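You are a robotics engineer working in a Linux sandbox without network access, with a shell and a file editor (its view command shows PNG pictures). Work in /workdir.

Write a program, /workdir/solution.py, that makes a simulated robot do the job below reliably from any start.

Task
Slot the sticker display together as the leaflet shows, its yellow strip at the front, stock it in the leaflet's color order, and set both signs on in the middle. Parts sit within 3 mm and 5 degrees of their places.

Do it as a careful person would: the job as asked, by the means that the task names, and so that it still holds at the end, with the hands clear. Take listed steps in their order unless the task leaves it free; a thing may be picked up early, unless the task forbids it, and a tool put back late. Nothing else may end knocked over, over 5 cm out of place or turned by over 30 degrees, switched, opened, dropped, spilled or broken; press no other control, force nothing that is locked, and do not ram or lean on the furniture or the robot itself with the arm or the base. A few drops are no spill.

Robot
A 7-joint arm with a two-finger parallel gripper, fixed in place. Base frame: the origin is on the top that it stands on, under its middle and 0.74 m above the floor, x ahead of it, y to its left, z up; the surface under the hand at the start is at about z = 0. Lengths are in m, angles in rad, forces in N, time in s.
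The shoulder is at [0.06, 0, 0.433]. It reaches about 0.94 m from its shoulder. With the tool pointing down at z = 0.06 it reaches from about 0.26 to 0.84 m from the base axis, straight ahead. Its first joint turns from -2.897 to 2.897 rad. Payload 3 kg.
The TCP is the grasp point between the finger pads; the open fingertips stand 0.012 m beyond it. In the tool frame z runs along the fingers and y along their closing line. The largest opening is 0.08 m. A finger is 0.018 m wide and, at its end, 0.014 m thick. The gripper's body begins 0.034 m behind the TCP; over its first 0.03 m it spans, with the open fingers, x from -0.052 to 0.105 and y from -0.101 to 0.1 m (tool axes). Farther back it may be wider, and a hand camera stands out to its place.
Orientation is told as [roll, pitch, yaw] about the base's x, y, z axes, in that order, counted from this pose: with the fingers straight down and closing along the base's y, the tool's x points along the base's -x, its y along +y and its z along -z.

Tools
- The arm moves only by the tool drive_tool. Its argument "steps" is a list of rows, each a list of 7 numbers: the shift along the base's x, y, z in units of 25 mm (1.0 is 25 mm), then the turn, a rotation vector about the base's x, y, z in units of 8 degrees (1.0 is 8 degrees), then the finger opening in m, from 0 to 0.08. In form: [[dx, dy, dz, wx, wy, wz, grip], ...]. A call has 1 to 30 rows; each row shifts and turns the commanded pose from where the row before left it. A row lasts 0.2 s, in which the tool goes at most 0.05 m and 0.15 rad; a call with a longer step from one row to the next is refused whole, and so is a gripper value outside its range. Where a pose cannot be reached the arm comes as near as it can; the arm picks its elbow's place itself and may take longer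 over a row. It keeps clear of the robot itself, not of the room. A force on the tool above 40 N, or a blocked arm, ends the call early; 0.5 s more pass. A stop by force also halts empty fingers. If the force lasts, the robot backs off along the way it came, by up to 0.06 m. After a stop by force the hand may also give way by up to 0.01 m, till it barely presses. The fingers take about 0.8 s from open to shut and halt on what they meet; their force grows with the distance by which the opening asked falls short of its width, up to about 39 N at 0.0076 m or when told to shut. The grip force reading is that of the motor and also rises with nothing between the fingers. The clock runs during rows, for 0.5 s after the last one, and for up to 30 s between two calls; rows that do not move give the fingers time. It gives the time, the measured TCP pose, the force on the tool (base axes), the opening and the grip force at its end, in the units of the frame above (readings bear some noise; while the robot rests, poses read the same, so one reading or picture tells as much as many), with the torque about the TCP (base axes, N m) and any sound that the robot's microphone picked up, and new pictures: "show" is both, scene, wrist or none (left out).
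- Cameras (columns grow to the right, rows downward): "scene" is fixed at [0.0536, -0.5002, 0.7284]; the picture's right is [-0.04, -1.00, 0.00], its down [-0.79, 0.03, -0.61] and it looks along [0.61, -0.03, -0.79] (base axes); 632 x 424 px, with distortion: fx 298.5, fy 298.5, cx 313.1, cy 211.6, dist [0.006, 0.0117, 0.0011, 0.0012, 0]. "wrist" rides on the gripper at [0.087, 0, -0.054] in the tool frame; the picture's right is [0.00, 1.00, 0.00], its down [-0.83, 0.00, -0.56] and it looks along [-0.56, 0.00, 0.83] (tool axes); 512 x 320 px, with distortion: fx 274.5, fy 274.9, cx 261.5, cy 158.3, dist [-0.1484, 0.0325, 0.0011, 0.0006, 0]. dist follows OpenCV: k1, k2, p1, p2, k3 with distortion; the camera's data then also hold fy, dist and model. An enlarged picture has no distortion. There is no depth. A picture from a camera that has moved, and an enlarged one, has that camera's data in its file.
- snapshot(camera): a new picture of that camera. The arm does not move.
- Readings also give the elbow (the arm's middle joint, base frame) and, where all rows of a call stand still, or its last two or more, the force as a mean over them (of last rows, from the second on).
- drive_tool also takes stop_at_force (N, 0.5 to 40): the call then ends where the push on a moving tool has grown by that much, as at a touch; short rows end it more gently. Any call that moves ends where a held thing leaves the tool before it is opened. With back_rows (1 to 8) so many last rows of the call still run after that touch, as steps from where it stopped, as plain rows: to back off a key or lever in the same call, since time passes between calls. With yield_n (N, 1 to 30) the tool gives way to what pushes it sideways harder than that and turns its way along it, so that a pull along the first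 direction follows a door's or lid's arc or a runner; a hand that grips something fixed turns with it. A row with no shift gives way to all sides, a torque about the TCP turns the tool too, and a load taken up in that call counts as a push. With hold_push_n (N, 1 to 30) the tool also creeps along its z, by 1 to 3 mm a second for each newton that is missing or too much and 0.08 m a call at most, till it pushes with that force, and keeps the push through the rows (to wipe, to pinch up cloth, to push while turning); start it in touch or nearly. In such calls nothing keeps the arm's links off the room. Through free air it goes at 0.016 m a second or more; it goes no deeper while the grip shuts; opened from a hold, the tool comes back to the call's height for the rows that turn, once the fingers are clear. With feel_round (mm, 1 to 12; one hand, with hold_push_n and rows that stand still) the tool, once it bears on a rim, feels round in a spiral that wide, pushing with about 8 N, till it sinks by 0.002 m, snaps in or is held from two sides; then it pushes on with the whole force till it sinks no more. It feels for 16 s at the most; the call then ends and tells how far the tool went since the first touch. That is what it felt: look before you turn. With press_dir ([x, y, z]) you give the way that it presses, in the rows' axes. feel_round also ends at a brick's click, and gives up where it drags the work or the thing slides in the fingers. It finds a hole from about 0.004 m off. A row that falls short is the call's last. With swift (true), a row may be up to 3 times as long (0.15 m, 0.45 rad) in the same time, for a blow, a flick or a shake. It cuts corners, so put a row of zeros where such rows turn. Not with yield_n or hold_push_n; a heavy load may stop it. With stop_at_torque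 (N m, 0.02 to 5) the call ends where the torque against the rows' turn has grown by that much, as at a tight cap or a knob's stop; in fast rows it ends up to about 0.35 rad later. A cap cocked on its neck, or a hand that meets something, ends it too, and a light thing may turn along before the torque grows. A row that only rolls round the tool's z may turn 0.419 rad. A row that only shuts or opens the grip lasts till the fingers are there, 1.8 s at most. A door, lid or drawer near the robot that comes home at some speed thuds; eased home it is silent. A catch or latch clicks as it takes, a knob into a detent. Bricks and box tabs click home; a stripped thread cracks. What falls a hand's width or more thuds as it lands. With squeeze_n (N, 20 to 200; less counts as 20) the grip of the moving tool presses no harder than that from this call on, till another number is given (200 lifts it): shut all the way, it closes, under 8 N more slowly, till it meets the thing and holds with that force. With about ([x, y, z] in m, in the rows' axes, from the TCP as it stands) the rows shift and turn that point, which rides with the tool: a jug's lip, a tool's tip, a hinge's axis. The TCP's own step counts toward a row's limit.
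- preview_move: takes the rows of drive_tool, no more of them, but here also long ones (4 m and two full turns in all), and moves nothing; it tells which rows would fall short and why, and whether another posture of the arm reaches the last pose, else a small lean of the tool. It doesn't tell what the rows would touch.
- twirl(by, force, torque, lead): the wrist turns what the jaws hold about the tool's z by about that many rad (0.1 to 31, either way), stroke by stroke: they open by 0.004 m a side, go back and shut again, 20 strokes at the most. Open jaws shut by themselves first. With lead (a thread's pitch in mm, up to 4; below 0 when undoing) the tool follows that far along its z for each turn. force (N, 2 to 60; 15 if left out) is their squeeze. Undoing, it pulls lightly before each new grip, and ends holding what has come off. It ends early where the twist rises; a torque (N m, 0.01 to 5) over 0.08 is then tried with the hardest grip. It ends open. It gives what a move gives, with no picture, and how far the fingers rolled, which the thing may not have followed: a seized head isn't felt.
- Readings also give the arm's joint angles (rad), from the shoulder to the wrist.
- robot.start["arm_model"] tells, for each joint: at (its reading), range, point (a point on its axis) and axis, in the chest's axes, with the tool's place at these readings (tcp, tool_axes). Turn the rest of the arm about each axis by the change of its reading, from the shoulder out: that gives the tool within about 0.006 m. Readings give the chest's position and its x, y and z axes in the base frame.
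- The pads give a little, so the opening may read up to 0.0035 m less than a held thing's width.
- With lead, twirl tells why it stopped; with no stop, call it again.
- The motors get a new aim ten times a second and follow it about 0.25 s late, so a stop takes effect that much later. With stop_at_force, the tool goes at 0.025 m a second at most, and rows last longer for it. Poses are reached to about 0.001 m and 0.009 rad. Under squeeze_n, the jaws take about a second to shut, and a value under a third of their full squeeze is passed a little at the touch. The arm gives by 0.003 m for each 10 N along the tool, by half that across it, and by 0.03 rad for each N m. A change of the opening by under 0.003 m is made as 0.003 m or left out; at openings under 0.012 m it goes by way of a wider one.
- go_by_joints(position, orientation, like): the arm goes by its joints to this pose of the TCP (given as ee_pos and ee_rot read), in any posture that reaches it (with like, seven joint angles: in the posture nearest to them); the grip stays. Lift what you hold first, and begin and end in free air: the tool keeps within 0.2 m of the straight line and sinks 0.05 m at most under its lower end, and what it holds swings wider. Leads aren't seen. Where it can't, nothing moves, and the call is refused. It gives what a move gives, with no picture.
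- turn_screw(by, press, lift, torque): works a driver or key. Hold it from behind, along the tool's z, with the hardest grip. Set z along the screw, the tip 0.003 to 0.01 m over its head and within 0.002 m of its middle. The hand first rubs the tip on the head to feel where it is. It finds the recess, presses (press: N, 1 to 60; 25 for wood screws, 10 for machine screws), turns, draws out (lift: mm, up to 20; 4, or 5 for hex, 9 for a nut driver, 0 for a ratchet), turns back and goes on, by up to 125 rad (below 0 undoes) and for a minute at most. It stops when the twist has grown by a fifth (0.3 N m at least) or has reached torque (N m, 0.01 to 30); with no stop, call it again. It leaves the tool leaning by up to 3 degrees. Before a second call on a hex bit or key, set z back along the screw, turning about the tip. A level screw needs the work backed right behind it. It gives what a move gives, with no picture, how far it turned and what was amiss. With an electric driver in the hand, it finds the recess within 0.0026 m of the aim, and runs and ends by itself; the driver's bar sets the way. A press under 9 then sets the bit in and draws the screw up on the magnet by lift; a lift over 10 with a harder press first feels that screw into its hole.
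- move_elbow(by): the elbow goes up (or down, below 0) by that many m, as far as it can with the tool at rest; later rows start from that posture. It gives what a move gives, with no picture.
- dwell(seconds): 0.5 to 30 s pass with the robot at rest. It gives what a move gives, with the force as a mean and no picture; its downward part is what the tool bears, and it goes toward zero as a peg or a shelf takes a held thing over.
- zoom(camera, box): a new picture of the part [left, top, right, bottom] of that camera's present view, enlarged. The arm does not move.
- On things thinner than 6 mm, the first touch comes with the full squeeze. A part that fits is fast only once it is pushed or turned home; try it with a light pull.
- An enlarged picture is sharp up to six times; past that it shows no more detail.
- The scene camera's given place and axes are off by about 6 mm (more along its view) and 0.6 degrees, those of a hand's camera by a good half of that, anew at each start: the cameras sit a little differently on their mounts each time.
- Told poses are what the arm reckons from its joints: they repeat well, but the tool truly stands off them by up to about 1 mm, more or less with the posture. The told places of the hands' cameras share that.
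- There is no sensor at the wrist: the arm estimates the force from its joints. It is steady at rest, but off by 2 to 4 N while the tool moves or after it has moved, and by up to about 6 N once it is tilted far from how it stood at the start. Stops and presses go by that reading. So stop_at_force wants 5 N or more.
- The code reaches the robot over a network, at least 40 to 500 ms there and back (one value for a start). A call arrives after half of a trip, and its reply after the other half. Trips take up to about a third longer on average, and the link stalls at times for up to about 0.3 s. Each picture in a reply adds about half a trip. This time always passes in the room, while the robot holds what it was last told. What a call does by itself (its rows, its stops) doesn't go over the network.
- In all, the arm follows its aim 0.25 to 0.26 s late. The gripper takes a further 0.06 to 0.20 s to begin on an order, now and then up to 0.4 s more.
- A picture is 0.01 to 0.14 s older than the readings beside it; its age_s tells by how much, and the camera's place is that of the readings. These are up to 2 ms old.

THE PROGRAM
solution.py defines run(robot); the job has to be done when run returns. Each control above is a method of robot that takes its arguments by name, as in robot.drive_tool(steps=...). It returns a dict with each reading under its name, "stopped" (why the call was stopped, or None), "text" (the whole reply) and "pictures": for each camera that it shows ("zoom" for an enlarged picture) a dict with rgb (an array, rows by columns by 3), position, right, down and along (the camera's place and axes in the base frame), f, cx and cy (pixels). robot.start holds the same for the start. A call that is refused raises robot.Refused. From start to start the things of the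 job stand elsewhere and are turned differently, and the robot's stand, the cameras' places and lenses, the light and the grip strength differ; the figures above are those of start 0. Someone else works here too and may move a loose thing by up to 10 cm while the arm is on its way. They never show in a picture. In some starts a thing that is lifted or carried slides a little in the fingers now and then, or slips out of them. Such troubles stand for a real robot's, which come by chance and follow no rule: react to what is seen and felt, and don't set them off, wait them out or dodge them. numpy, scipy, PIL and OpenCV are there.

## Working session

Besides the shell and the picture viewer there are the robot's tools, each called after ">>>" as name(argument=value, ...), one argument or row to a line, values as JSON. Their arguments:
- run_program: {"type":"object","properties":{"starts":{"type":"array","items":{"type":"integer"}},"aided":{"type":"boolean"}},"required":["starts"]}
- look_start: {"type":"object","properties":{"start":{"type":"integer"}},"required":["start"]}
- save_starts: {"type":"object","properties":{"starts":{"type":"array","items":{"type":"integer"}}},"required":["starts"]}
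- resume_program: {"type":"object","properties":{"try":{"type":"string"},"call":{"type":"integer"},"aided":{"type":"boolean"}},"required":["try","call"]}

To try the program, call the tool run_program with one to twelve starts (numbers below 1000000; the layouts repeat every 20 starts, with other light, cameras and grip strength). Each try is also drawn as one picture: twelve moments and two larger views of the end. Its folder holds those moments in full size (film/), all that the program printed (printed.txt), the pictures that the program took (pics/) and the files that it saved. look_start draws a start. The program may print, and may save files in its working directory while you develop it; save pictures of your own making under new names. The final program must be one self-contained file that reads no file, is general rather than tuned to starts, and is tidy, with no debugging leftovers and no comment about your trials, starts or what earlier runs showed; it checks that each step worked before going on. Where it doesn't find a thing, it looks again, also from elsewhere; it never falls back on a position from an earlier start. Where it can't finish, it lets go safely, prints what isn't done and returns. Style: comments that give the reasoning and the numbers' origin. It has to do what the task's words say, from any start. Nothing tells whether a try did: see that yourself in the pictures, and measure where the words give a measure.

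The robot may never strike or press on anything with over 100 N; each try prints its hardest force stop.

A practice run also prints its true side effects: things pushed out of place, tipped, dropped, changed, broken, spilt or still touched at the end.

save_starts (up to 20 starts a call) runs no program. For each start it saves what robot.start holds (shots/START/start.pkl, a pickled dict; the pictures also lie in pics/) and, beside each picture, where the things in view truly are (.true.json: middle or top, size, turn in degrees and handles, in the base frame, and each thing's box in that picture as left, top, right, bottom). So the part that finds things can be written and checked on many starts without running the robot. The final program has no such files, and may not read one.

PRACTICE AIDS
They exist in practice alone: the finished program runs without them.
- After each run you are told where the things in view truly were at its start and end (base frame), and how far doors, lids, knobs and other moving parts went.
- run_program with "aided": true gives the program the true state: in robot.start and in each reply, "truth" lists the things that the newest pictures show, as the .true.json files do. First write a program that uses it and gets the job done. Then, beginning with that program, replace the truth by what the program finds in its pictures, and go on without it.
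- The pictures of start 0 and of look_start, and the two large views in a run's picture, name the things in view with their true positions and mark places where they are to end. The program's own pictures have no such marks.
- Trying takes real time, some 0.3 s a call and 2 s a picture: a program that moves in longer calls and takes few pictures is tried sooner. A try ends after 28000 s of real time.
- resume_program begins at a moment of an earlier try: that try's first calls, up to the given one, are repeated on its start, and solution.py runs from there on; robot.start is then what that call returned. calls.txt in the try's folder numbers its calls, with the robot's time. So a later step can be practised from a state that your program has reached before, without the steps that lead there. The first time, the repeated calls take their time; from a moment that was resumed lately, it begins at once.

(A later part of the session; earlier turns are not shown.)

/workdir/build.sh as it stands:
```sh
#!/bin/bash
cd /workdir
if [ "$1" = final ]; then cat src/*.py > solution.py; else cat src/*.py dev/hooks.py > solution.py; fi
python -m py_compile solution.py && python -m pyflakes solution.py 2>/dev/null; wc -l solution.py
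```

>>> run_program(
  starts=[61,75,67],
  aided=true,
)

```text
start 61: the program ran to its end; ended at 303 s after 144 calls; force stops 0; side effects: none; picture: runs/022_start61/film.png
truly, at the start (base frame, m): low step middle [0.375, -0.163, 0.021], turned 45.0 degrees; high step middle [0.332, -0.12, 0.033], turned 45.0 degrees; stepped side middle [0.451, -0.041, 0.06], turned 45.0 degrees; stepped side middle [0.497, 0.005, 0.06], turned 45.0 degrees; slotted rail middle [0.534, -0.322, 0.02], turned 45.0 degrees; slotted rail middle [0.495, -0.283, 0.02], turned 45.0 degrees; slotted rail middle [0.456, -0.244, 0.02], turned 45.0 degrees; back panel middle [0.417, -0.205, 0.032], turned 45.0 degrees; red sticker box middle [0.726, 0.043, 0.041], turned 152.0 degrees; orange sticker box middle [0.841, -0.041, 0.041], turned 56.0 degrees; yellow sticker box middle [0.872, 0.168, 0.041], turned 149.0 degrees; green sticker box middle [0.87, 0.022, 0.041], turned -36.0 degrees; teal sticker box middle [0.91, 0.074, 0.041], turned 28.0 degrees; blue sticker box middle [0.695, 0.115, 0.041], turned 60.0 degrees; purple sticker box middle [0.823, 0.066, 0.041], turned 161.0 degrees; pink sticker box middle [0.779, 0.279, 0.041], turned -162.0 degrees
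truly, at the end (base frame, m): low step middle [0.628, -0.062, 0.039], turned 45.0 degrees; high step middle [0.611, -0.045, 0.051], turned 45.0 degrees; stepped side middle [0.678, -0.007, 0.07], turned 45.0 degrees; stepped side middle [0.573, -0.113, 0.07], turned 45.0 degrees; slotted rail middle [0.617, -0.051, 0.086], turned 45.0 degrees; slotted rail middle [0.652, -0.086, 0.038], turned 45.0 degrees; slotted rail middle [0.634, -0.068, 0.062], turned 45.0 degrees; back panel middle [0.599, -0.034, 0.098], turned 45.0 degrees; red sticker box middle [0.726, 0.043, 0.041], turned 152.0 degrees; orange sticker box middle [0.841, -0.041, 0.041], turned 56.0 degrees; yellow sticker box middle [0.872, 0.168, 0.041], turned 149.0 degrees; green sticker box middle [0.87, 0.022, 0.041], turned -36.0 degrees; teal sticker box middle [0.91, 0.074, 0.041], turned 28.0 degrees; blue sticker box middle [0.695, 0.115, 0.041], turned 60.0 degrees; purple sticker box middle [0.823, 0.066, 0.041], turned 161.0 degrees; pink sticker box middle [0.779, 0.279, 0.041], turned -162.0 degrees

start 75: the program ran to its end; ended at 338 s after 144 calls; force stops 0; side effects: none; picture: runs/022_start75/film.png
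truly, at the start (base frame, m): low step middle [0.269, 0.085, 0.021], turned 45.0 degrees; high step middle [0.226, 0.127, 0.033], turned 45.0 degrees; stepped side middle [0.345, 0.206, 0.06], turned 45.0 degrees; stepped side middle [0.391, 0.252, 0.06], turned 45.0 degrees; slotted rail middle [0.428, -0.074, 0.02], turned 45.0 degrees; slotted rail middle [0.389, -0.035, 0.02], turned 45.0 degrees; slotted rail middle [0.35, 0.003, 0.02], turned 45.0 degrees; back panel middle [0.311, 0.042, 0.032], turned 45.0 degrees; red sticker box middle [0.585, 0.355, 0.041], turned -14.0 degrees; orange sticker box middle [0.677, 0.148, 0.041], turned 97.0 degrees; yellow sticker box middle [0.675, 0.537, 0.041], turned -43.0 degrees; green sticker box middle [0.82, 0.281, 0.041], turned 57.0 degrees; teal sticker box middle [0.512, 0.42, 0.041], turned 32.0 degrees; blue sticker box middle [0.682, 0.247, 0.041], turned 155.0 degrees; purple sticker box middle [0.62, 0.121, 0.041], turned -40.0 degrees; pink sticker box middle [0.743, 0.416, 0.041], turned 148.0 degrees
truly, at the end (base frame, m): low step middle [0.522, 0.185, 0.039], turned 45.0 degrees; high step middle [0.505, 0.203, 0.051], turned 45.0 degrees; stepped side middle [0.573, 0.24, 0.07], turned 45.0 degrees; stepped side middle [0.467, 0.135, 0.07], turned 45.0 degrees; slotted rail middle [0.529, 0.179, 0.062], turned 45.0 degrees; slotted rail middle [0.4, 0.014, 0.012], turned 47.0 degrees; slotted rail middle [0.546, 0.161, 0.038], turned 45.0 degrees; back panel middle [0.311, 0.042, 0.032], turned 45.0 degrees; orange sticker box middle [0.677, 0.148, 0.041], turned 97.0 degrees; green sticker box middle [0.82, 0.281, 0.041], turned 57.0 degrees; teal sticker box middle [0.512, 0.42, 0.041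], turned 32.0 degrees; blue sticker box middle [0.682, 0.247, 0.041], turned 155.0 degrees; purple sticker box middle [0.62, 0.121, 0.041], turned -40.0 degrees; pink sticker box middle [0.743, 0.416, 0.041], turned 148.0 degrees; brown sticker box middle [0.59, 0.064, 0.041], turned -108.0 degrees; small sign middle [0.45, 0.297, 0.025], turned -119.0 degrees

start 67: the program ran to its end; ended at 306 s after 145 calls; force stops 0; side effects: sd back is still touched; picture: runs/022_start67/film.png
truly, at the start (base frame, m): low step middle [0.259, -0.146, 0.021], turned 40.0 degrees; high step middle [0.262, -0.049, 0.033], turned 45.0 degrees; stepped side middle [0.38, 0.03, 0.06], turned 45.0 degrees; stepped side middle [0.426, 0.076, 0.06], turned 45.0 degrees; slotted rail middle [0.463, -0.251, 0.02], turned 45.0 degrees; slotted rail middle [0.424, -0.212, 0.02], turned 45.0 degrees; slotted rail middle [0.385, -0.173, 0.02], turned 45.0 degrees; back panel middle [0.346, -0.134, 0.032], turned 45.0 degrees; red sticker box middle [0.802, 0.076, 0.041], turned -59.0 degrees; orange sticker box middle [0.845, 0.336, 0.023], turned 51.0 degrees; yellow sticker box middle [0.75, 0.143, 0.041], turned -163.0 degrees; green sticker box middle [0.719, 0.221, 0.041], turned 133.0 degrees; teal sticker box middle [0.907, 0.179, 0.041], turned 163.0 degrees; blue sticker box middle [0.49, 0.185, 0.041], turned 41.0 degrees; purple sticker box middle [0.624, 0.223, 0.041], turned 18.0 degrees; pink sticker box middle [0.764, 0.023, 0.041], turned -68.0 degrees
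truly, at the end (base frame, m): low step middle [0.557, 0.009, 0.039], turned 45.0 degrees; high step middle [0.54, 0.026, 0.051], turned 45.0 degrees; stepped side middle [0.608, 0.063, 0.07], turned 45.0 degrees; stepped side middle [0.503, -0.043, 0.07], turned 45.0 degrees; slotted rail middle [0.564, 0.001, 0.062], turned 45.0 degrees; slotted rail middle [0.581, -0.016, 0.038], turned 45.0 degrees; slotted rail middle [0.547, 0.018, 0.086], turned 45.0 degrees; back panel middle [0.347, -0.134, 0.052], turned 45.0 degrees; red sticker box middle [0.802, 0.076, 0.041], turned -59.0 degrees; orange sticker box middle [0.845, 0.336, 0.023], turned 51.0 degrees; yellow sticker box middle [0.75, 0.143, 0.041], turned -163.0 degrees; green sticker box middle [0.719, 0.221, 0.041], turned 133.0 degrees; teal sticker box middle [0.907, 0.179, 0.041], turned 163.0 degrees; blue sticker box middle [0.49, 0.185, 0.041], turned 41.0 degrees; purple sticker box middle [0.624, 0.223, 0.041], turned 18.0 degrees; pink sticker box middle [0.764, 0.023, 0.041], turned -68.0 degrees
```

```bash
cd /workdir; cut -c1-190 runs/022_start75/log.txt; echo; cut -c1-190 runs/022_start61/log.txt | grep -v "held merit\|last look" 
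```

```text
[ 23   72s]   unwound [2.044, 0.38, -2.135, 2.224, 0.347, 1.148, -0.271] [0.014, -0.19, -0.012, 2.234, -0.002, 1.1, 0.0]
[ 25   77s] LOW STEP real 177 cpu 24 j3 0.3
[ 29   86s]   last look 1.88 (0.5 0.3 -0.0)(-0.0 -0.0 -0.0)  TRUE-est (-2 -0 1) tilt 0/0 yaw 0
[ 33   90s]   held merit 1.87 (-0.5 0.1 0.6)(0.0 -0.0 -0.0) gap 23.0  TRUE-est (-1 0 0) tilt 1/1 yaw 0
[ 33   90s]   took low step (30 0 21) w 24 open 35 gap 23.0 lean 1 roll 0 price 3.73 r 0.31  TRUE-est (-2 -0 1) tilt 0/0 yaw 0
[ 35   94s]   held merit 1.62 (-0.0 0.0 -0.2)(0.0 0.1 -0.0) gap 23.0  TRUE-est (-2 -0 1) tilt 0/0 yaw 0
[ 35   94s]   display True share 1.00 (-0.1 1.4 0.1)(0.0 -0.0 -0.1)
[ 36   98s]   lower h=0.1 off (0.2 -0.1) F (-1 -0 1)  
[ 39  102s]   inspect low step ok 1 merit 1.41 0.5 mm 0.4 deg (0.5 0.1 0.1)  TRUE-est (-2 -1 1) tilt 0/0 yaw 0
[ 39  102s] HIGH STEP real 269 cpu 26 j3 0.1
[ 41  107s]   plan high step cpu 2.0 high step
[ 43  111s]   last look 1.66 (0.3 0.0 -0.0)(-0.0 -0.0 -0.1)  TRUE-est (-1 1 1) tilt 0/0 yaw 0
[ 47  116s]   held merit 1.76 (-0.3 0.0 -0.7)(-0.0 6.5 0.1) gap 23.2  TRUE-est (-1 -0 0) tilt 20/22 yaw 0
[ 47  116s]   took high step (0 0 45) w 24 open 47 gap 23.2 lean 25 roll -20 price 6.37 r 0.26  TRUE-est (-1 1 1) tilt 0/0 yaw 0
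[ 49  121s]   held merit 1.49 (0.2 -0.1 -0.1)(-0.0 0.3 0.1) gap 23.2  TRUE-est (-1 -0 0) tilt 3/0 yaw -0
[ 49  121s]   display True share 0.98 (-0.8 -0.8 -0.1)(-0.0 -0.0 -0.0)
[ 50  125s]   lower h=0.3 off (0.6 0.0) F (-3 1 -0)  
[ 53  129s]   inspect high step ok 1 merit 1.51 0.5 mm 0.5 deg (0.2 -0.6 -0.1)  TRUE-est (-2 1 1) tilt 0/0 yaw 0
[ 53  129s] LEFT SIDE real 373 cpu 31 j3 -0.0
[ 57  135s]   last look 1.68 (0.2 0.5 -0.0)(-0.0 0.0 0.0)  TRUE-est (-2 -1 1) tilt 0/0 yaw -0
[ 60  140s]   took left side (22 0 76) w 6 open 18 gap 6.0 lean 0 roll 0 price 3.06 r 0.46  TRUE-est (-2 -1 1) tilt 0/0 yaw -0
[ 62  142s]   held merit 1.82 (-0.2 0.1 0.4)(0.0 -0.2 0.0) gap 6.0  TRUE-est (-2 0 1) tilt 3/3 yaw 0
[ 64  151s]   lower h=0.4 off (0.4 0.2) F (-1 1 0)  
[ 67  154s]   display True share 0.75 (0.3 -0.3 -0.1)(-0.0 0.0 -0.0)
[ 67  154s]   inspect left side ok 1 merit 1.88 0.6 mm 0.2 deg (0.3 0.3 0.3)  TRUE-est (-2 -0 0) tilt 0/0 yaw -0
[ 67  154s] RIGHT SIDE real 470 cpu 32 j3 0.4
[ 71  158s]   last look 1.64 (0.2 0.3 -0.0)(-0.0 -0.0 -0.0)  TRUE-est (-2 -1 1) tilt 0/0 yaw -0
[ 74  162s]   took right side (22 0 76) w 6 open 24 gap 6.0 lean 0 roll 0 price 3.05 r 0.40  TRUE-est (-2 -1 1) tilt 0/0 yaw -0
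[ 76  166s]   held merit 1.84 (-0.1 0.1 0.5)(0.0 -0.3 0.0) gap 6.0  TRUE-est (-2 -0 1) tilt 3/3 yaw 0
[ 78  174s]   lower h=0.2 off (0.7 0.3) F (-2 0 2)  
[ 81  178s]   display True share 0.71 (0.4 -0.2 0.2)(0.0 -0.0 -0.0)
[ 81  178s]   inspect right side ok 1 merit 1.84 0.4 mm 0.1 deg (0.0 0.2 0.2)  TRUE-est (-3 -0 0) tilt 0/0 yaw -0
[ 81  178s] FRONT RAIL real 578 cpu 33 j3 0.5
[ 85  185s]   last look 1.90 (-0.3 0.1 -0.0)(0.0 -0.0 -0.1)  TRUE-est (-2 0 1) tilt 0/0 yaw 0
[ 88  190s]   took front rail (12 0 24) w 5 open 12 gap 4.3 lean 0 roll 0 price 4.04 r 0.34  TRUE-est (-2 0 1) tilt 0/0 yaw 0
[ 90  194s]   held merit 1.85 (-0.5 0.1 0.3)(-0.0 -0.1 0.0) gap 4.3  TRUE-est (-1 0 0) tilt 0/0 yaw -0
[ 90  194s]   display True share 0.71 (-1.2 -0.0 0.6)(0.0 -0.0 -0.1)
[ 91  199s]   lower h=-0.1 off (-0.1 -0.5) F (-2 0 2)  
[ 94  202s]   display True share 0.72 (0.3 -0.1 0.2)(0.0 -0.0 -0.1)
[ 94  202s]   inspect front rail ok 1 merit 1.96 0.5 mm 0.3 deg (-0.0 -0.4 0.2)  TRUE-est (-1 -0 -0) tilt 0/0 yaw 0
[ 94  202s] MIDDLE RAIL real 659 cpu 35 j3 0.2
[102  228s]   STUDIED middle rail True [1.36, 1.35] own 1.36 at (-250 -123 -7) up [-0.  0.  1.]  TRUE-est (-1 2 -0) tilt 0/0 yaw 0
[107  247s]   last look 1.94 (-0.4 -0.3 -0.0)(0.0 -0.0 -0.0)  TRUE-est (-1 1 -0) tilt 0/0 yaw 0
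[110  251s]   took middle rail (-12 0 24) w 5 open 13 gap 4.3 lean 0 roll 0 price 3.98 r 0.43  TRUE-est (-1 1 -0) tilt 0/0 yaw 0
[112  255s]   held merit 1.85 (-0.1 0.1 0.2)(-0.0 -0.0 0.0) gap 4.3  TRUE-est (-2 -0 -0) tilt 0/0 yaw 0
[112  255s]   display True share 0.81 (-0.1 0.3 -0.8)(0.0 -0.0 0.1)
[113  260s]   lower h=1.3 off (1.1 -0.5) F (-1 1 1)  
[116  264s]   inspect middle rail ok 1 merit 1.95 0.6 mm 0.3 deg (0.6 0.0 0.2)  TRUE-est (-1 -1 0) tilt 0/0 yaw 0
[116  264s] REAR RAIL real 826 cpu 43 j3 0.2
[123  286s]   STUDIED rear rail True [1.48, 1.33] own 1.47 at (-251 -67 -7) up [-0.  0.  1.]  TRUE-est (-0 2 0) tilt 0/0 yaw 0
[126  300s]   seek brown box False False 
[128  302s]   last look 1.88 (-0.0 0.3 -0.0)(-0.0 0.0 0.0)  TRUE-est (-1 1 0) tilt 0/0 yaw 0
[131  306s]   took rear rail (12 0 24) w 5 open 13 gap 4.3 lean 0 roll 0 price 3.74 r 0.38  TRUE-est (-1 1 0) tilt 0/0 yaw 0
[132  308s] STOPPED stopped in row 6: the held thing left the tool; the commanded pose is now the measured one | time_s: 308.0 ee_pos: [0.4103, 0.0155, 0.1031] ee_rot: [0.017, 0.005, 0.821] 
[132  308s]   LOST rear rail
[132  308s] TROUBLE in move : it slipped out of the fingers
[132  308s]   RECOVER None
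[134  311s] REAR RAIL real 939 cpu 47 j3 0.3
[136  314s]   seek rear rail True (401.6 14.6 11.0)  TRUE-est (-2 1 1) tilt 90/90 yaw -0
[144  338s]   STUDIED rear rail True [1.38, 1.44] own 1.42 at (-208 -39 -15) up [-0.  1.  0.]  TRUE-est (-1 1 1) tilt 90/90 yaw -0
[144  338s]   plan rear rail cpu 0.0 None
[144  338s] TROUBLE in approach : there is no way to grip the rear rail
[144  338s]   RECOVER None
[144  338s] STOP watchdog
[144  338s] END real 1000

[ 24   67s] LOW STEP real 152 cpu 17 j3 0.3
[ 26   72s]   seek rear rail False False  TRUE-est (-0 -0 -0) tilt 0/0 yaw -0
[ 32   80s]   took low step (0 0 21) w 24 open 34 gap 23.1 lean 0 roll 0 price 3.18 r 0.41  TRUE-est (-0 -1 -0) tilt 0/0 yaw -0
[ 35   90s]   lower h=0.5 off (0.3 -0.5) F (-1 -0 2)  
[ 38   92s]   inspect low step ok 1 merit 1.49 0.3 mm 0.3 deg (0.3 -0.1 0.1)  TRUE-est (-0 -1 -0) tilt 0/0 yaw 0
[ 38   92s] HIGH STEP real 240 cpu 19 j3 -0.1
[ 46  103s]   took high step (0 0 45) w 24 open 34 gap 23.3 lean 1 roll 0 price 3.20 r 0.35  TRUE-est (-0 -0 -0) tilt 0/0 yaw -0
[ 49  113s]   lower h=0.0 off (0.3 -0.8) F (0 -0 2)  
[ 52  116s]   inspect high step ok 1 merit 1.54 0.6 mm 0.1 deg (0.4 -0.6 0.1)  TRUE-est (-0 -1 0) tilt 0/0 yaw 0
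[ 52  116s] LEFT SIDE real 326 cpu 20 j3 -0.2
[ 59  129s]   took left side (22 0 76) w 6 open 18 gap 5.9 lean 0 roll 0 price 3.14 r 0.48  TRUE-est (-1 -1 -0) tilt 0/0 yaw -0
[ 62  138s]   lower h=5.4 off (-0.3 0.5) F (-2 1 1)  
[ 63  142s]   lower h=2.1 off (-0.1 1.7) F (0 1 2)  
[ 69  154s]   inspect left side ok 2 merit 1.58 0.9 mm 0.6 deg (0.6 1.3 -0.2)  TRUE-est (-0 -1 0) tilt 0/1 yaw -0
[ 69  154s] RIGHT SIDE real 475 cpu 22 j3 -0.2
[ 76  163s]   took right side (22 0 76) w 6 open 24 gap 5.9 lean 0 roll 0 price 3.11 r 0.44  TRUE-est (-0 -0 -0) tilt 0/0 yaw -0
[ 78  167s]   display True share 0.86 (0.1 -0.8 0.4)(0.0 -0.0 0.1)
[ 80  176s]   lower h=0.1 off (0.0 -0.3) F (0 -0 0)  
[ 83  178s]   inspect right side ok 1 merit 1.85 0.5 mm 0.1 deg (0.2 -0.4 0.1)  TRUE-est (-0 -1 -0) tilt 0/0 yaw -0
[ 83  178s] FRONT RAIL real 585 cpu 22 j3 -0.0
[ 90  191s]   took front rail (-12 0 24) w 5 open 12 gap 4.2 lean 0 roll 0 price 4.07 r 0.57  TRUE-est (-0 -0 -0) tilt 0/0 yaw -0
[ 92  195s]   display True share 0.88 (-0.1 0.8 0.1)(0.0 -0.0 -0.1)
[ 93  200s]   lower h=0.5 off (-0.1 0.3) F (1 -0 2)  
[ 96  203s]   inspect front rail ok 1 merit 1.96 0.6 mm 0.1 deg (0.2 0.5 0.2)  TRUE-est (-0 -2 -0) tilt 0/0 yaw -0
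[ 96  203s] MIDDLE RAIL real 666 cpu 25 j3 -0.3
[103  214s]   took middle rail (12 0 24) w 5 open 12 gap 4.2 lean 0 roll 0 price 4.10 r 0.51  TRUE-est (-0 -1 -0) tilt 0/0 yaw -0
[106  223s]   lower h=10.7 off (-0.8 -0.4) F (1 0 0)  
[107  226s]   lower h=0.8 off (-0.3 0.5) F (-1 -0 1)  
[112  233s]   inspect middle rail ok 2 merit 1.89 0.6 mm 0.2 deg (-0.0 0.5 0.4)  TRUE-est (0 -1 -0) tilt 0/0 yaw -0
[112  233s] REAR RAIL real 768 cpu 27 j3 -0.2
[119  244s]   took rear rail (12 0 24) w 5 open 12 gap 4.2 lean 0 roll 0 price 3.79 r 0.62  TRUE-est (-1 -1 -0) tilt 0/0 yaw -0
[122  253s]   lower h=1.1 off (0.0 -0.3) F (1 -1 4)  
[125  256s]   inspect rear rail ok 1 merit 1.74 0.6 mm 0.2 deg (0.5 -0.0 0.2)  TRUE-est (0 -1 -0) tilt 0/0 yaw -0
[125  256s] BACK PANEL real 857 cpu 29 j3 -0.4
[132  266s]   took back panel (-12 0 42) w 5 open 24 gap 4.4 lean 0 roll 0 price 3.04 r 0.46  TRUE-est (-0 -0 -0) tilt 0/0 yaw -0
[135  277s]   lower h=0.8 off (-0.4 0.4) F (-1 1 3)  
[138  280s]   inspect back panel ok 1 merit 1.77 0.5 mm 0.1 deg (-0.1 0.5 0.3)  TRUE-est (-0 -1 -0) tilt 0/0 yaw -0
[138  280s] SMALL SIGN real 952 cpu 31 j3 -0.5
[144  303s] STOP watchdog
[144  303s] END real 1001
```

```bash
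cd /workdir && echo '{"real": 6600, "scene": 0, "resume": []}' > dev/cfg.json && rm -rf /tmp/src_023 && cp -r src /tmp/src_023 && ./build.sh && df -h /workdir | tail -1
```

```text
2289 solution.py
/dev/vda        252G  4.9G   77G   7% /
```

>>> run_program(
  starts=[61,63,64,65,66,67,69,70,71,72,73,76],
  aided=true,
)

```text
start 61: the program ran to its end; ended at 796 s after 371 calls; force stops 0; side effects: none; picture: runs/023_start61/film.png
truly, at the start (base frame, m): low step middle [0.375, -0.163, 0.021], turned 45.0 degrees; high step middle [0.332, -0.12, 0.033], turned 45.0 degrees; stepped side middle [0.451, -0.041, 0.06], turned 45.0 degrees; stepped side middle [0.497, 0.005, 0.06], turned 45.0 degrees; slotted rail middle [0.534, -0.322, 0.02], turned 45.0 degrees; slotted rail middle [0.495, -0.283, 0.02], turned 45.0 degrees; slotted rail middle [0.456, -0.244, 0.02], turned 45.0 degrees; back panel middle [0.417, -0.205, 0.032], turned 45.0 degrees; red sticker box middle [0.726, 0.043, 0.041], turned 152.0 degrees; orange sticker box middle [0.841, -0.041, 0.041], turned 56.0 degrees; yellow sticker box middle [0.872, 0.168, 0.041], turned 149.0 degrees; green sticker box middle [0.87, 0.022, 0.041], turned -36.0 degrees; teal sticker box middle [0.91, 0.074, 0.041], turned 28.0 degrees; blue sticker box middle [0.695, 0.115, 0.041], turned 60.0 degrees; purple sticker box middle [0.823, 0.066, 0.041], turned 161.0 degrees; pink sticker box middle [0.779, 0.279, 0.041], turned -162.0 degrees
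truly, at the end (base frame, m): stepped side middle [0.573, -0.113, 0.07], turned 45.0 degrees; stepped side middle [0.678, -0.007, 0.07], turned 45.0 degrees; slotted rail middle [0.634, -0.068, 0.062], turned 45.0 degrees; slotted rail middle [0.652, -0.086, 0.038], turned 45.0 degrees; slotted rail middle [0.617, -0.051, 0.086], turned 45.0 degrees; back panel middle [0.6, -0.034, 0.098], turned 45.0 degrees; red sticker box middle [0.61, -0.11, 0.059], turned -135.0 degrees; orange sticker box middle [0.642, -0.076, 0.059], turned 45.0 degrees; yellow sticker box middle [0.677, -0.042, 0.059], turned -135.0 degrees; green sticker box middle [0.591, -0.094, 0.083], turned -135.0 degrees; teal sticker box middle [0.625, -0.06, 0.083], turned 45.0 degrees; blue sticker box middle [0.658, -0.027, 0.083], turned -135.0 degrees; purple sticker box middle [0.575, -0.077, 0.107], turned 45.0 degrees; pink sticker box middle [0.608, -0.044, 0.107], turned -135.0 degrees; brown sticker box middle [0.642, -0.01, 0.107], turned 45.0 degrees; large sign middle [0.6, -0.034, 0.146], turned 45.0 degrees
The display is built, stocked and signed.

start 63: the program ran to its end; ended at 742 s after 359 calls; force stops 0; side effects: none; picture: runs/023_start63/film.png
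truly, at the start (base frame, m): low step middle [0.293, -0.274, 0.021], turned 45.0 degrees; high step middle [0.303, -0.163, 0.033], turned 42.0 degrees; stepped side middle [0.38, -0.112, 0.06], turned 45.0 degrees; stepped side middle [0.426, -0.066, 0.06], turned 45.0 degrees; slotted rail middle [0.463, -0.393, 0.02], turned 45.0 degrees; slotted rail middle [0.424, -0.354, 0.02], turned 45.0 degrees; slotted rail middle [0.385, -0.315, 0.02], turned 45.0 degrees; back panel middle [0.346, -0.276, 0.032], turned 45.0 degrees; red sticker box middle [0.694, 0.064, 0.041], turned -32.0 degrees; orange sticker box middle [0.709, -0.136, 0.041], turned 142.0 degrees; yellow sticker box middle [0.702, -0.189, 0.041], turned 137.0 degrees; green sticker box middle [0.666, -0.222, 0.041], turned -14.0 degrees; teal sticker box middle [0.853, 0.076, 0.041], turned -142.0 degrees; blue sticker box middle [0.826, 0.129, 0.041], turned -34.0 degrees; purple sticker box middle [0.686, 0.238, 0.041], turned -97.0 degrees; pink sticker box middle [0.909, 0.038, 0.041], turned -151.0 degrees
truly, at the end (base frame, m): high step middle [0.54, -0.116, 0.051], turned 45.0 degrees; stepped side middle [0.608, -0.078, 0.07], turned 45.0 degrees; stepped side middle [0.502, -0.184, 0.07], turned 45.0 degrees; slotted rail middle [0.547, -0.123, 0.086], turned 45.0 degrees; slotted rail middle [0.563, -0.139, 0.062], turned 45.0 degrees; slotted rail middle [0.581, -0.157, 0.038], turned 45.0 degrees; back panel middle [0.529, -0.105, 0.098], turned -135.0 degrees; red sticker box middle [0.538, -0.181, 0.059], turned -135.0 degrees; orange sticker box middle [0.572, -0.147, 0.059], turned -135.0 degrees; yellow sticker box middle [0.606, -0.113, 0.059], turned 45.0 degrees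; green sticker box middle [0.522, -0.164, 0.083], turned 45.0 degrees; teal sticker box middle [0.554, -0.131, 0.083], turned -135.0 degrees; blue sticker box middle [0.587, -0.098, 0.083], turned -135.0 degrees; purple sticker box middle [0.506, -0.147, 0.107], turned -135.0 degrees; pink sticker box middle [0.539, -0.114, 0.107], turned -135.0 degrees; brown sticker box middle [0.572, -0.08, 0.107], turned -135.0 degrees
The display is built, stocked and signed.

start 64: the program ran to its end; ended at 341 s after 138 calls; force stops 0; side effects: none; picture: runs/023_start64/film.png
truly, at the start (base frame, m): low step middle [0.304, -0.233, 0.021], turned 45.0 degrees; high step middle [0.262, -0.191, 0.033], turned 45.0 degrees; stepped side middle [0.38, -0.112, 0.06], turned 45.0 degrees; stepped side middle [0.426, -0.066, 0.06], turned 45.0 degrees; slotted rail middle [0.463, -0.393, 0.02], turned 45.0 degrees; slotted rail middle [0.424, -0.354, 0.02], turned 45.0 degrees; slotted rail middle [0.385, -0.315, 0.02], turned 45.0 degrees; back panel middle [0.346, -0.276, 0.032], turned 45.0 degrees; red sticker box middle [0.912, 0.045, 0.041], turned 39.0 degrees; orange sticker box middle [0.74, 0.221, 0.041], turned 67.0 degrees; yellow sticker box middle [0.665, -0.235, 0.041], turned -90.0 degrees; green sticker box middle [0.805, -0.002, 0.041], turned -68.0 degrees; teal sticker box middle [0.691, -0.165, 0.041], turned -45.0 degrees; blue sticker box middle [0.865, 0.075, 0.041], turned -167.0 degrees; purple sticker box middle [0.694, 0.006, 0.041], turned 80.0 degrees; pink sticker box middle [0.704, 0.153, 0.041], turned -51.0 degrees
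truly, at the end (base frame, m): low step middle [0.557, -0.132, 0.039], turned 45.0 degrees; high step middle [0.28, -0.154, 0.021], turned 40.0 degrees; stepped side middle [0.38, -0.112, 0.06], turned 45.0 degrees; stepped side middle [0.426, -0.066, 0.06], turned 45.0 degrees; slotted rail middle [0.463, -0.393, 0.02], turned 45.0 degrees; slotted rail middle [0.424, -0.354, 0.02], turned 45.0 degrees; slotted rail middle [0.385, -0.315, 0.02], turned 45.0 degrees; back panel middle [0.346, -0.276, 0.032], turned 45.0 degrees; red sticker box middle [0.912, 0.045, 0.041], turned 39.0 degrees; orange sticker box middle [0.74, 0.221, 0.041], turned 67.0 degrees; yellow sticker box middle [0.665, -0.235, 0.041], turned -90.0 degrees; green sticker box middle [0.805, -0.002, 0.041], turned -68.0 degrees; teal sticker box middle [0.691, -0.165, 0.041], turned -45.0 degrees; blue sticker box middle [0.865, 0.075, 0.041], turned -167.0 degrees; purple sticker box middle [0.694, 0.006, 0.041], turned 80.0 degrees; pink sticker box middle [0.704, 0.153, 0.041], turned -51.0 degrees
The high step is given up for now: there is no way to grip the high step.
Not in place: high step, left side, right side, front rail, middle rail, rear rail, back panel, small sign, yellow box, orange box, red box, blue box, teal box, green box, brown box, pink box, purple box, header sign.

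start 65: the program ran to its end; ended at 705 s after 350 calls; force stops 0; side effects: none; picture: runs/023_start65/film.png
truly, at the start (base frame, m): low step middle [0.356, -0.076, 0.021], turned 43.0 degrees; high step middle [0.262, -0.049, 0.033], turned 45.0 degrees; stepped side middle [0.38, 0.03, 0.06], turned 45.0 degrees; stepped side middle [0.426, 0.076, 0.06], turned 45.0 degrees; slotted rail middle [0.463, -0.251, 0.02], turned 45.0 degrees; slotted rail middle [0.424, -0.212, 0.02], turned 45.0 degrees; slotted rail middle [0.385, -0.173, 0.02], turned 45.0 degrees; back panel middle [0.346, -0.134, 0.032], turned 45.0 degrees; red sticker box middle [0.727, -0.017, 0.041], turned -109.0 degrees; orange sticker box middle [0.782, 0.148, 0.041], turned 120.0 degrees; yellow sticker box middle [0.73, 0.188, 0.041], turned 6.0 degrees; green sticker box middle [0.833, 0.088, 0.041], turned -135.0 degrees; teal sticker box middle [0.74, 0.32, 0.041], turned -140.0 degrees; blue sticker box middle [0.446, 0.128, 0.041], turned -49.0 degrees; purple sticker box middle [0.719, 0.261, 0.041], turned -26.0 degrees; pink sticker box middle [0.834, 0.202, 0.041], turned -129.0 degrees
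truly, at the end (base frame, m): stepped side middle [0.608, 0.063, 0.07], turned 45.0 degrees; stepped side middle [0.503, -0.043, 0.07], turned 45.0 degrees; slotted rail middle [0.564, 0.002, 0.062], turned 45.0 degrees; slotted rail middle [0.581, -0.016, 0.038], turned 45.0 degrees; slotted rail middle [0.547, 0.019, 0.086], turned 45.0 degrees; back panel middle [0.53, 0.036, 0.098], turned 45.0 degrees; red sticker box middle [0.538, -0.041, 0.059], turned -135.0 degrees; orange sticker box middle [0.572, -0.007, 0.059], turned 45.0 degrees; yellow sticker box middle [0.606, 0.026, 0.059], turned 45.0 degrees; green sticker box middle [0.521, -0.023, 0.083], turned -135.0 degrees; teal sticker box middle [0.555, 0.011, 0.083], turned -135.0 degrees; blue sticker box middle [0.588, 0.043, 0.083], turned -135.0 degrees; purple sticker box middle [0.505, -0.007, 0.107], turned -135.0 degrees; pink sticker box middle [0.539, 0.027, 0.107], turned -135.0 degrees; brown sticker box middle [0.572, 0.061, 0.107], turned 45.0 degrees; large sign middle [0.529, 0.035, 0.146], turned 45.0 degrees
The display is built, stocked and signed.

start 66: the program ran to its end; ended at 866 s after 354 calls; force stops 0; side effects: none; picture: runs/023_start66/film.png
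truly, at the start (base frame, m): low step middle [0.304, -0.233, 0.021], turned 45.0 degrees; high step middle [0.262, -0.191, 0.033], turned 45.0 degrees; stepped side middle [0.38, -0.112, 0.06], turned 45.0 degrees; stepped side middle [0.426, -0.066, 0.06], turned 45.0 degrees; slotted rail middle [0.463, -0.393, 0.02], turned 45.0 degrees; slotted rail middle [0.424, -0.354, 0.02], turned 45.0 degrees; slotted rail middle [0.385, -0.315, 0.02], turned 45.0 degrees; back panel middle [0.346, -0.276, 0.032], turned 45.0 degrees; red sticker box middle [0.79, 0.095, 0.041], turned -158.0 degrees; orange sticker box middle [0.449, -0.029, 0.041], turned -9.0 degrees; yellow sticker box middle [0.506, 0.06, 0.041], turned 59.0 degrees; green sticker box middle [0.699, 0.216, 0.041], turned -47.0 degrees; teal sticker box middle [0.894, 0.005, 0.041], turned -41.0 degrees; blue sticker box middle [0.748, 0.051, 0.041], turned 6.0 degrees; purple sticker box middle [0.701, -0.019, 0.041], turned -168.0 degrees; pink sticker box middle [0.691, -0.142, 0.041], turned -15.0 degrees
truly, at the end (base frame, m): high step middle [0.539, -0.116, 0.051], turned 45.0 degrees; stepped side middle [0.608, -0.078, 0.07], turned 45.0 degrees; stepped side middle [0.502, -0.183, 0.07], turned 45.0 degrees; slotted rail middle [0.581, -0.157, 0.038], turned 45.0 degrees; slotted rail middle [0.564, -0.14, 0.062], turned 45.0 degrees; slotted rail middle [0.547, -0.122, 0.086], turned 45.0 degrees; back panel middle [0.53, -0.105, 0.098], turned 45.0 degrees; red sticker box middle [0.537, -0.181, 0.059], turned -135.0 degrees; orange sticker box middle [0.572, -0.148, 0.059], turned 45.0 degrees; yellow sticker box middle [0.607, -0.116, 0.059], turned 45.0 degrees; green sticker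 box middle [0.521, -0.165, 0.083], turned -135.0 degrees; teal sticker box middle [0.554, -0.131, 0.083], turned 45.0 degrees; blue sticker box middle [0.589, -0.1, 0.083], turned 45.0 degrees; purple sticker box middle [0.504, -0.148, 0.107], turned -135.0 degrees; pink sticker box middle [0.538, -0.115, 0.107], turned 45.0 degrees; brown sticker box middle [0.572, -0.082, 0.107], turned -135.0 degrees
The display is built, stocked and signed.

start 67: the program ran to its end; ended at 1007 s after 464 calls; force stops 0; side effects: none; picture: runs/023_start67/film.png
truly, at the start (base frame, m): low step middle [0.259, -0.146, 0.021], turned 40.0 degrees; high step middle [0.262, -0.049, 0.033], turned 45.0 degrees; stepped side middle [0.38, 0.03, 0.06], turned 45.0 degrees; stepped side middle [0.426, 0.076, 0.06], turned 45.0 degrees; slotted rail middle [0.463, -0.251, 0.02], turned 45.0 degrees; slotted rail middle [0.424, -0.212, 0.02], turned 45.0 degrees; slotted rail middle [0.385, -0.173, 0.02], turned 45.0 degrees; back panel middle [0.346, -0.134, 0.032], turned 45.0 degrees; red sticker box middle [0.802, 0.076, 0.041], turned -59.0 degrees; orange sticker box middle [0.845, 0.336, 0.023], turned 51.0 degrees; yellow sticker box middle [0.75, 0.143, 0.041], turned -163.0 degrees; green sticker box middle [0.719, 0.221, 0.041], turned 133.0 degrees; teal sticker box middle [0.907, 0.179, 0.041], turned 163.0 degrees; blue sticker box middle [0.49, 0.185, 0.041], turned 41.0 degrees; purple sticker box middle [0.624, 0.223, 0.041], turned 18.0 degrees; pink sticker box middle [0.764, 0.023, 0.041], turned -68.0 degrees
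truly, at the end (base frame, m): stepped side middle [0.609, 0.063, 0.07], turned 45.0 degrees; stepped side middle [0.503, -0.042, 0.07], turned 45.0 degrees; slotted rail middle [0.582, -0.016, 0.038], turned 45.0 degrees; slotted rail middle [0.565, 0.002, 0.062], turned 45.0 degrees; slotted rail middle [0.548, 0.019, 0.086], turned 45.0 degrees; back panel middle [0.53, 0.036, 0.098], turned 45.0 degrees; red sticker box middle [0.54, -0.04, 0.059], turned -135.0 degrees; orange sticker box middle [0.573, -0.007, 0.059], turned 45.0 degrees; yellow sticker box middle [0.607, 0.027, 0.059], turned -135.0 degrees; green sticker box middle [0.522, -0.024, 0.083], turned 45.0 degrees; teal sticker box middle [0.556, 0.01, 0.083], turned 45.0 degrees; blue sticker box middle [0.59, 0.044, 0.083], turned 44.0 degrees; purple sticker box middle [0.507, -0.006, 0.107], turned -135.0 degrees; pink sticker box middle [0.539, 0.027, 0.107], turned -135.0 degrees; brown sticker box middle [0.572, 0.06, 0.107], turned -135.0 degrees; large sign middle [0.531, 0.036, 0.146], turned 45.0 degrees
The display is built, stocked and signed.

start 69: the program ran to its end; ended at 891 s after 386 calls; force stops 0; side effects: none; picture: runs/023_start69/film.png
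truly, at the start (base frame, m): low step middle [0.304, -0.233, 0.021], turned 45.0 degrees; high step middle [0.262, -0.191, 0.033], turned 45.0 degrees; stepped side middle [0.38, -0.112, 0.06], turned 45.0 degrees; stepped side middle [0.426, -0.066, 0.06], turned 45.0 degrees; slotted rail middle [0.463, -0.393, 0.02], turned 45.0 degrees; slotted rail middle [0.424, -0.354, 0.02], turned 45.0 degrees; slotted rail middle [0.385, -0.315, 0.02], turned 45.0 degrees; back panel middle [0.346, -0.276, 0.032], turned 45.0 degrees; red sticker box middle [0.732, 0.182, 0.041], turned -44.0 degrees; orange sticker box middle [0.605, 0.19, 0.041], turned -170.0 degrees; yellow sticker box middle [0.657, 0.091, 0.041], turned 167.0 degrees; green sticker box middle [0.694, 0.223, 0.041], turned 47.0 degrees; teal sticker box middle [0.889, -0.016, 0.041], turned 156.0 degrees; blue sticker box middle [0.657, -0.192, 0.041], turned -136.0 degrees; purple sticker box middle [0.757, 0.094, 0.041], turned -114.0 degrees; pink sticker box middle [0.871, 0.059, 0.041], turned 166.0 degrees
truly, at the end (base frame, m): stepped side middle [0.607, -0.078, 0.07], turned 45.0 degrees; stepped side middle [0.502, -0.184, 0.07], turned 45.0 degrees; slotted rail middle [0.562, -0.14, 0.062], turned 45.0 degrees; slotted rail middle [0.581, -0.157, 0.038], turned 45.0 degrees; slotted rail middle [0.545, -0.122, 0.086], turned 45.0 degrees; back panel middle [0.528, -0.105, 0.098], turned 45.0 degrees; red sticker box middle [0.537, -0.183, 0.059], turned -135.0 degrees; orange sticker box middle [0.572, -0.149, 0.059], turned -135.0 degrees; yellow sticker box middle [0.604, -0.115, 0.059], turned 45.0 degrees; green sticker box middle [0.52, -0.166, 0.083], turned 45.0 degrees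; teal sticker box middle [0.554, -0.133, 0.083], turned -135.0 degrees; blue sticker box middle [0.587, -0.097, 0.083], turned -135.0 degrees; purple sticker box middle [0.503, -0.148, 0.107], turned -135.0 degrees; pink sticker box middle [0.537, -0.115, 0.107], turned -135.0 degrees; brown sticker box middle [0.569, -0.081, 0.107], turned 45.0 degrees; large sign middle [0.528, -0.105, 0.146], turned 45.0 degrees
The display is built, stocked and signed.

start 70: the program ran to its end; ended at 879 s after 408 calls; force stops 0; side effects: none; picture: runs/023_start70/film.png
truly, at the start (base frame, m): low step middle [0.304, -0.233, 0.021], turned 45.0 degrees; high step middle [0.262, -0.191, 0.033], turned 45.0 degrees; stepped side middle [0.38, -0.112, 0.06], turned 45.0 degrees; stepped side middle [0.426, -0.066, 0.06], turned 45.0 degrees; slotted rail middle [0.463, -0.393, 0.02], turned 45.0 degrees; slotted rail middle [0.424, -0.354, 0.02], turned 45.0 degrees; slotted rail middle [0.385, -0.315, 0.02], turned 45.0 degrees; back panel middle [0.346, -0.276, 0.032], turned 45.0 degrees; red sticker box middle [0.704, -0.142, 0.041], turned 20.0 degrees; orange sticker box middle [0.725, 0.035, 0.041], turned 118.0 degrees; yellow sticker box middle [0.46, -0.053, 0.041], turned -27.0 degrees; green sticker box middle [0.465, 0.025, 0.041], turned 51.0 degrees; teal sticker box middle [0.843, 0.192, 0.009], turned 143.0 degrees; blue sticker box middle [0.813, -0.04, 0.041], turned -52.0 degrees; purple sticker box middle [0.75, -0.118, 0.041], turned -53.0 degrees; pink sticker box middle [0.863, 0.061, 0.041], turned 106.0 degrees
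truly, at the end (base frame, m): stepped side middle [0.503, -0.184, 0.07], turned 45.0 degrees; stepped side middle [0.609, -0.078, 0.07], turned 45.0 degrees; slotted rail middle [0.547, -0.123, 0.086], turned 45.0 degrees; slotted rail middle [0.582, -0.157, 0.038], turned 45.0 degrees; slotted rail middle [0.565, -0.14, 0.062], turned 45.0 degrees; back panel middle [0.53, -0.105, 0.098], turned 45.0 degrees; red sticker box middle [0.54, -0.182, 0.059], turned 45.0 degrees; orange sticker box middle [0.573, -0.149, 0.059], turned -135.0 degrees; yellow sticker box middle [0.606, -0.115, 0.059], turned 45.0 degrees; green sticker box middle [0.522, -0.165, 0.083], turned 45.0 degrees; teal sticker box middle [0.556, -0.132, 0.083], turned -135.0 degrees; blue sticker box middle [0.589, -0.097, 0.083], turned -135.0 degrees; purple sticker box middle [0.505, -0.148, 0.107], turned -135.0 degrees; pink sticker box middle [0.539, -0.115, 0.107], turned 45.0 degrees; brown sticker box middle [0.573, -0.081, 0.107], turned -135.0 degrees; large sign middle [0.531, -0.105, 0.146], turned 45.0 degrees
The display is built, stocked and signed.

start 71: the program ran to its end; ended at 849 s after 404 calls; force stops 0; side effects: none; picture: runs/023_start71/film.png
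truly, at the start (base frame, m): low step middle [0.375, -0.233, 0.021], turned 45.0 degrees; high step middle [0.332, -0.191, 0.033], turned 45.0 degrees; stepped side middle [0.451, -0.112, 0.06], turned 45.0 degrees; stepped side middle [0.497, -0.066, 0.06], turned 45.0 degrees; slotted rail middle [0.534, -0.393, 0.02], turned 45.0 degrees; slotted rail middle [0.495, -0.354, 0.02], turned 45.0 degrees; slotted rail middle [0.456, -0.315, 0.02], turned 45.0 degrees; back panel middle [0.417, -0.276, 0.032], turned 45.0 degrees; red sticker box middle [0.838, 0.256, 0.009], turned -56.0 degrees; orange sticker box middle [0.787, -0.081, 0.041], turned 7.0 degrees; yellow sticker box middle [0.718, -0.211, 0.041], turned 28.0 degrees; green sticker box middle [0.867, -0.058, 0.041], turned 61.0 degrees; teal sticker box middle [0.755, -0.154, 0.041], turned -84.0 degrees; blue sticker box middle [0.706, -0.006, 0.041], turned -178.0 degrees; purple sticker box middle [0.763, 0.21, 0.041], turned 143.0 degrees; pink sticker box middle [0.682, 0.182, 0.041], turned 113.0 degrees
truly, at the end (base frame, m): stepped side middle [0.573, -0.184, 0.07], turned 45.0 degrees; stepped side middle [0.679, -0.079, 0.07], turned 45.0 degrees; slotted rail middle [0.652, -0.157, 0.038], turned 45.0 degrees; slotted rail middle [0.635, -0.14, 0.062], turned 45.0 degrees; slotted rail middle [0.618, -0.123, 0.086], turned 45.0 degrees; back panel middle [0.6, -0.105, 0.098], turned 45.0 degrees; red sticker box middle [0.608, -0.182, 0.059], turned 45.0 degrees; orange sticker box middle [0.643, -0.149, 0.059], turned 45.0 degrees; yellow sticker box middle [0.676, -0.116, 0.059], turned 45.0 degrees; green sticker box middle [0.591, -0.164, 0.083], turned 45.0 degrees; teal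 sticker box middle [0.626, -0.132, 0.083], turned -136.0 degrees; blue sticker box middle [0.661, -0.099, 0.083], turned -135.0 degrees; purple sticker box middle [0.576, -0.148, 0.107], turned 45.0 degrees; pink sticker box middle [0.609, -0.115, 0.107], turned 44.0 degrees; brown sticker box middle [0.642, -0.081, 0.107], turned 45.0 degrees; large sign middle [0.6, -0.105, 0.146], turned 44.0 degrees
The display is built, stocked and signed.

start 72: the program ran to its end; ended at 800 s after 352 calls; force stops 0; side effects: none; picture: runs/023_start72/film.png
truly, at the start (base frame, m): low step middle [0.298, -0.264, 0.021], turned 57.0 degrees; high step middle [0.262, -0.191, 0.033], turned 45.0 degrees; stepped side middle [0.38, -0.112, 0.06], turned 45.0 degrees; stepped side middle [0.426, -0.066, 0.06], turned 45.0 degrees; slotted rail middle [0.463, -0.393, 0.02], turned 45.0 degrees; slotted rail middle [0.424, -0.354, 0.02], turned 45.0 degrees; slotted rail middle [0.385, -0.315, 0.02], turned 45.0 degrees; back panel middle [0.346, -0.276, 0.032], turned 45.0 degrees; red sticker box middle [0.913, 0.005, 0.041], turned -140.0 degrees; orange sticker box middle [0.736, 0.192, 0.041], turned 176.0 degrees; yellow sticker box middle [0.783, -0.093, 0.041], turned -48.0 degrees; green sticker box middle [0.678, 0.001, 0.041], turned -136.0 degrees; teal sticker box middle [0.85, 0.061, 0.041], turned 19.0 degrees; blue sticker box middle [0.687, 0.141, 0.041], turned -115.0 degrees; purple sticker box middle [0.762, 0.006, 0.041], turned -77.0 degrees; pink sticker box middle [0.781, 0.125, 0.041], turned 19.0 degrees
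truly, at the end (base frame, m): stepped side middle [0.608, -0.078, 0.07], turned 45.0 degrees; stepped side middle [0.503, -0.184, 0.07], turned 45.0 degrees; slotted rail middle [0.564, -0.14, 0.062], turned 45.0 degrees; slotted rail middle [0.582, -0.157, 0.038], turned 45.0 degrees; slotted rail middle [0.547, -0.122, 0.086], turned 45.0 degrees; back panel middle [0.53, -0.105, 0.098], turned 45.0 degrees; red sticker box middle [0.538, -0.182, 0.059], turned -135.0 degrees; orange sticker box middle [0.573, -0.149, 0.059], turned -135.0 degrees; yellow sticker box middle [0.605, -0.114, 0.059], turned -135.0 degrees; green sticker box middle [0.522, -0.166, 0.083], turned -135.0 degrees; teal sticker box middle [0.556, -0.132, 0.083], turned 45.0 degrees; blue sticker box middle [0.588, -0.096, 0.083], turned -135.0 degrees; purple sticker box middle [0.505, -0.149, 0.107], turned -135.0 degrees; pink sticker box middle [0.538, -0.115, 0.107], turned 45.0 degrees; brown sticker box middle [0.571, -0.082, 0.107], turned -135.0 degrees; large sign middle [0.529, -0.107, 0.146], turned 45.0 degrees
The display is built, stocked and signed.

start 73: the program ran to its end; ended at 925 s after 404 calls; force stops 0; side effects: none; picture: runs/023_start73/film.png
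truly, at the start (base frame, m): low step middle [0.304, -0.233, 0.021], turned 45.0 degrees; high step middle [0.262, -0.191, 0.033], turned 45.0 degrees; stepped side middle [0.38, -0.112, 0.06], turned 45.0 degrees; stepped side middle [0.426, -0.066, 0.06], turned 45.0 degrees; slotted rail middle [0.463, -0.393, 0.02], turned 45.0 degrees; slotted rail middle [0.424, -0.354, 0.02], turned 45.0 degrees; slotted rail middle [0.385, -0.315, 0.02], turned 45.0 degrees; back panel middle [0.346, -0.276, 0.032], turned 45.0 degrees; red sticker box middle [0.606, -0.265, 0.041], turned 131.0 degrees; orange sticker box middle [0.813, 0.001, 0.041], turned 82.0 degrees; yellow sticker box middle [0.667, -0.046, 0.041], turned 61.0 degrees; green sticker box middle [0.708, 0.158, 0.041], turned 23.0 degrees; teal sticker box middle [0.612, 0.18, 0.041], turned -48.0 degrees; blue sticker box middle [0.627, 0.052, 0.041], turned -145.0 degrees; purple sticker box middle [0.819, 0.202, 0.009], turned -51.0 degrees; pink sticker box middle [0.728, -0.165, 0.041], turned 107.0 degrees
truly, at the end (base frame, m): stepped side middle [0.607, -0.078, 0.07], turned 45.0 degrees; stepped side middle [0.502, -0.183, 0.07], turned 45.0 degrees; slotted rail middle [0.546, -0.122, 0.086], turned 45.0 degrees; slotted rail middle [0.563, -0.139, 0.062], turned 45.0 degrees; slotted rail middle [0.58, -0.156, 0.038], turned 45.0 degrees; back panel middle [0.529, -0.104, 0.098], turned 45.0 degrees; red sticker box middle [0.538, -0.181, 0.059], turned -135.0 degrees; orange sticker box middle [0.571, -0.148, 0.059], turned 45.0 degrees; yellow sticker box middle [0.605, -0.113, 0.059], turned 46.0 degrees; green sticker box middle [0.521, -0.164, 0.083], turned 45.0 degrees;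 teal sticker box middle [0.554, -0.13, 0.083], turned -135.0 degrees; blue sticker box middle [0.589, -0.097, 0.083], turned -135.0 degrees; purple sticker box middle [0.504, -0.147, 0.107], turned -136.0 degrees; pink sticker box middle [0.538, -0.113, 0.107], turned 45.0 degrees; brown sticker box middle [0.572, -0.08, 0.107], turned -135.0 degrees; large sign middle [0.528, -0.105, 0.146], turned 45.0 degrees
The display is built, stocked and signed.

start 76: the program ran to its end; ended at 756 s after 361 calls; force stops 0; side effects: none; picture: runs/023_start76/film.png
truly, at the start (base frame, m): low step middle [0.289, -0.233, 0.021], turned -143.0 degrees; high step middle [0.262, -0.191, 0.033], turned 45.0 degrees; stepped side middle [0.38, -0.112, 0.06], turned 45.0 degrees; stepped side middle [0.426, -0.066, 0.06], turned 45.0 degrees; slotted rail middle [0.463, -0.393, 0.02], turned 45.0 degrees; slotted rail middle [0.424, -0.354, 0.02], turned 45.0 degrees; slotted rail middle [0.385, -0.315, 0.02], turned 45.0 degrees; back panel middle [0.346, -0.276, 0.032], turned 45.0 degrees; red sticker box middle [0.737, 0.189, 0.041], turned 61.0 degrees; orange sticker box middle [0.762, 0.009, 0.041], turned -74.0 degrees; yellow sticker box middle [0.863, 0.052, 0.041], turned -65.0 degrees; green sticker box middle [0.537, -0.001, 0.041], turned -137.0 degrees; teal sticker box middle [0.598, 0.17, 0.041], turned -19.0 degrees; blue sticker box middle [0.67, -0.176, 0.041], turned 100.0 degrees; purple sticker box middle [0.716, -0.139, 0.041], turned 67.0 degrees; pink sticker box middle [0.799, -0.04, 0.041], turned 75.0 degrees
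truly, at the end (base frame, m): high step middle [0.54, -0.115, 0.051], turned 45.0 degrees; stepped side middle [0.609, -0.078, 0.07], turned 45.0 degrees; stepped side middle [0.503, -0.184, 0.07], turned 45.0 degrees; slotted rail middle [0.582, -0.157, 0.038], turned 45.0 degrees; slotted rail middle [0.564, -0.14, 0.062], turned 45.0 degrees; slotted rail middle [0.547, -0.123, 0.086], turned 45.0 degrees; back panel middle [0.53, -0.105, 0.098], turned 45.0 degrees; red sticker box middle [0.54, -0.182, 0.059], turned 45.0 degrees; orange sticker box middle [0.573, -0.148, 0.059], turned -135.0 degrees; yellow sticker box middle [0.607, -0.115, 0.059], turned 45.0 degrees; green sticker box middle [0.521, -0.165, 0.083], turned -135.0 degrees; teal sticker box middle [0.556, -0.131, 0.083], turned -135.0 degrees; blue sticker box middle [0.589, -0.097, 0.083], turned 45.0 degrees; purple sticker box middle [0.506, -0.149, 0.107], turned 45.0 degrees; pink sticker box middle [0.539, -0.114, 0.107], turned 45.0 degrees; brown sticker box middle [0.572, -0.08, 0.107], turned 45.0 degrees
The display is built, stocked and signed.
```

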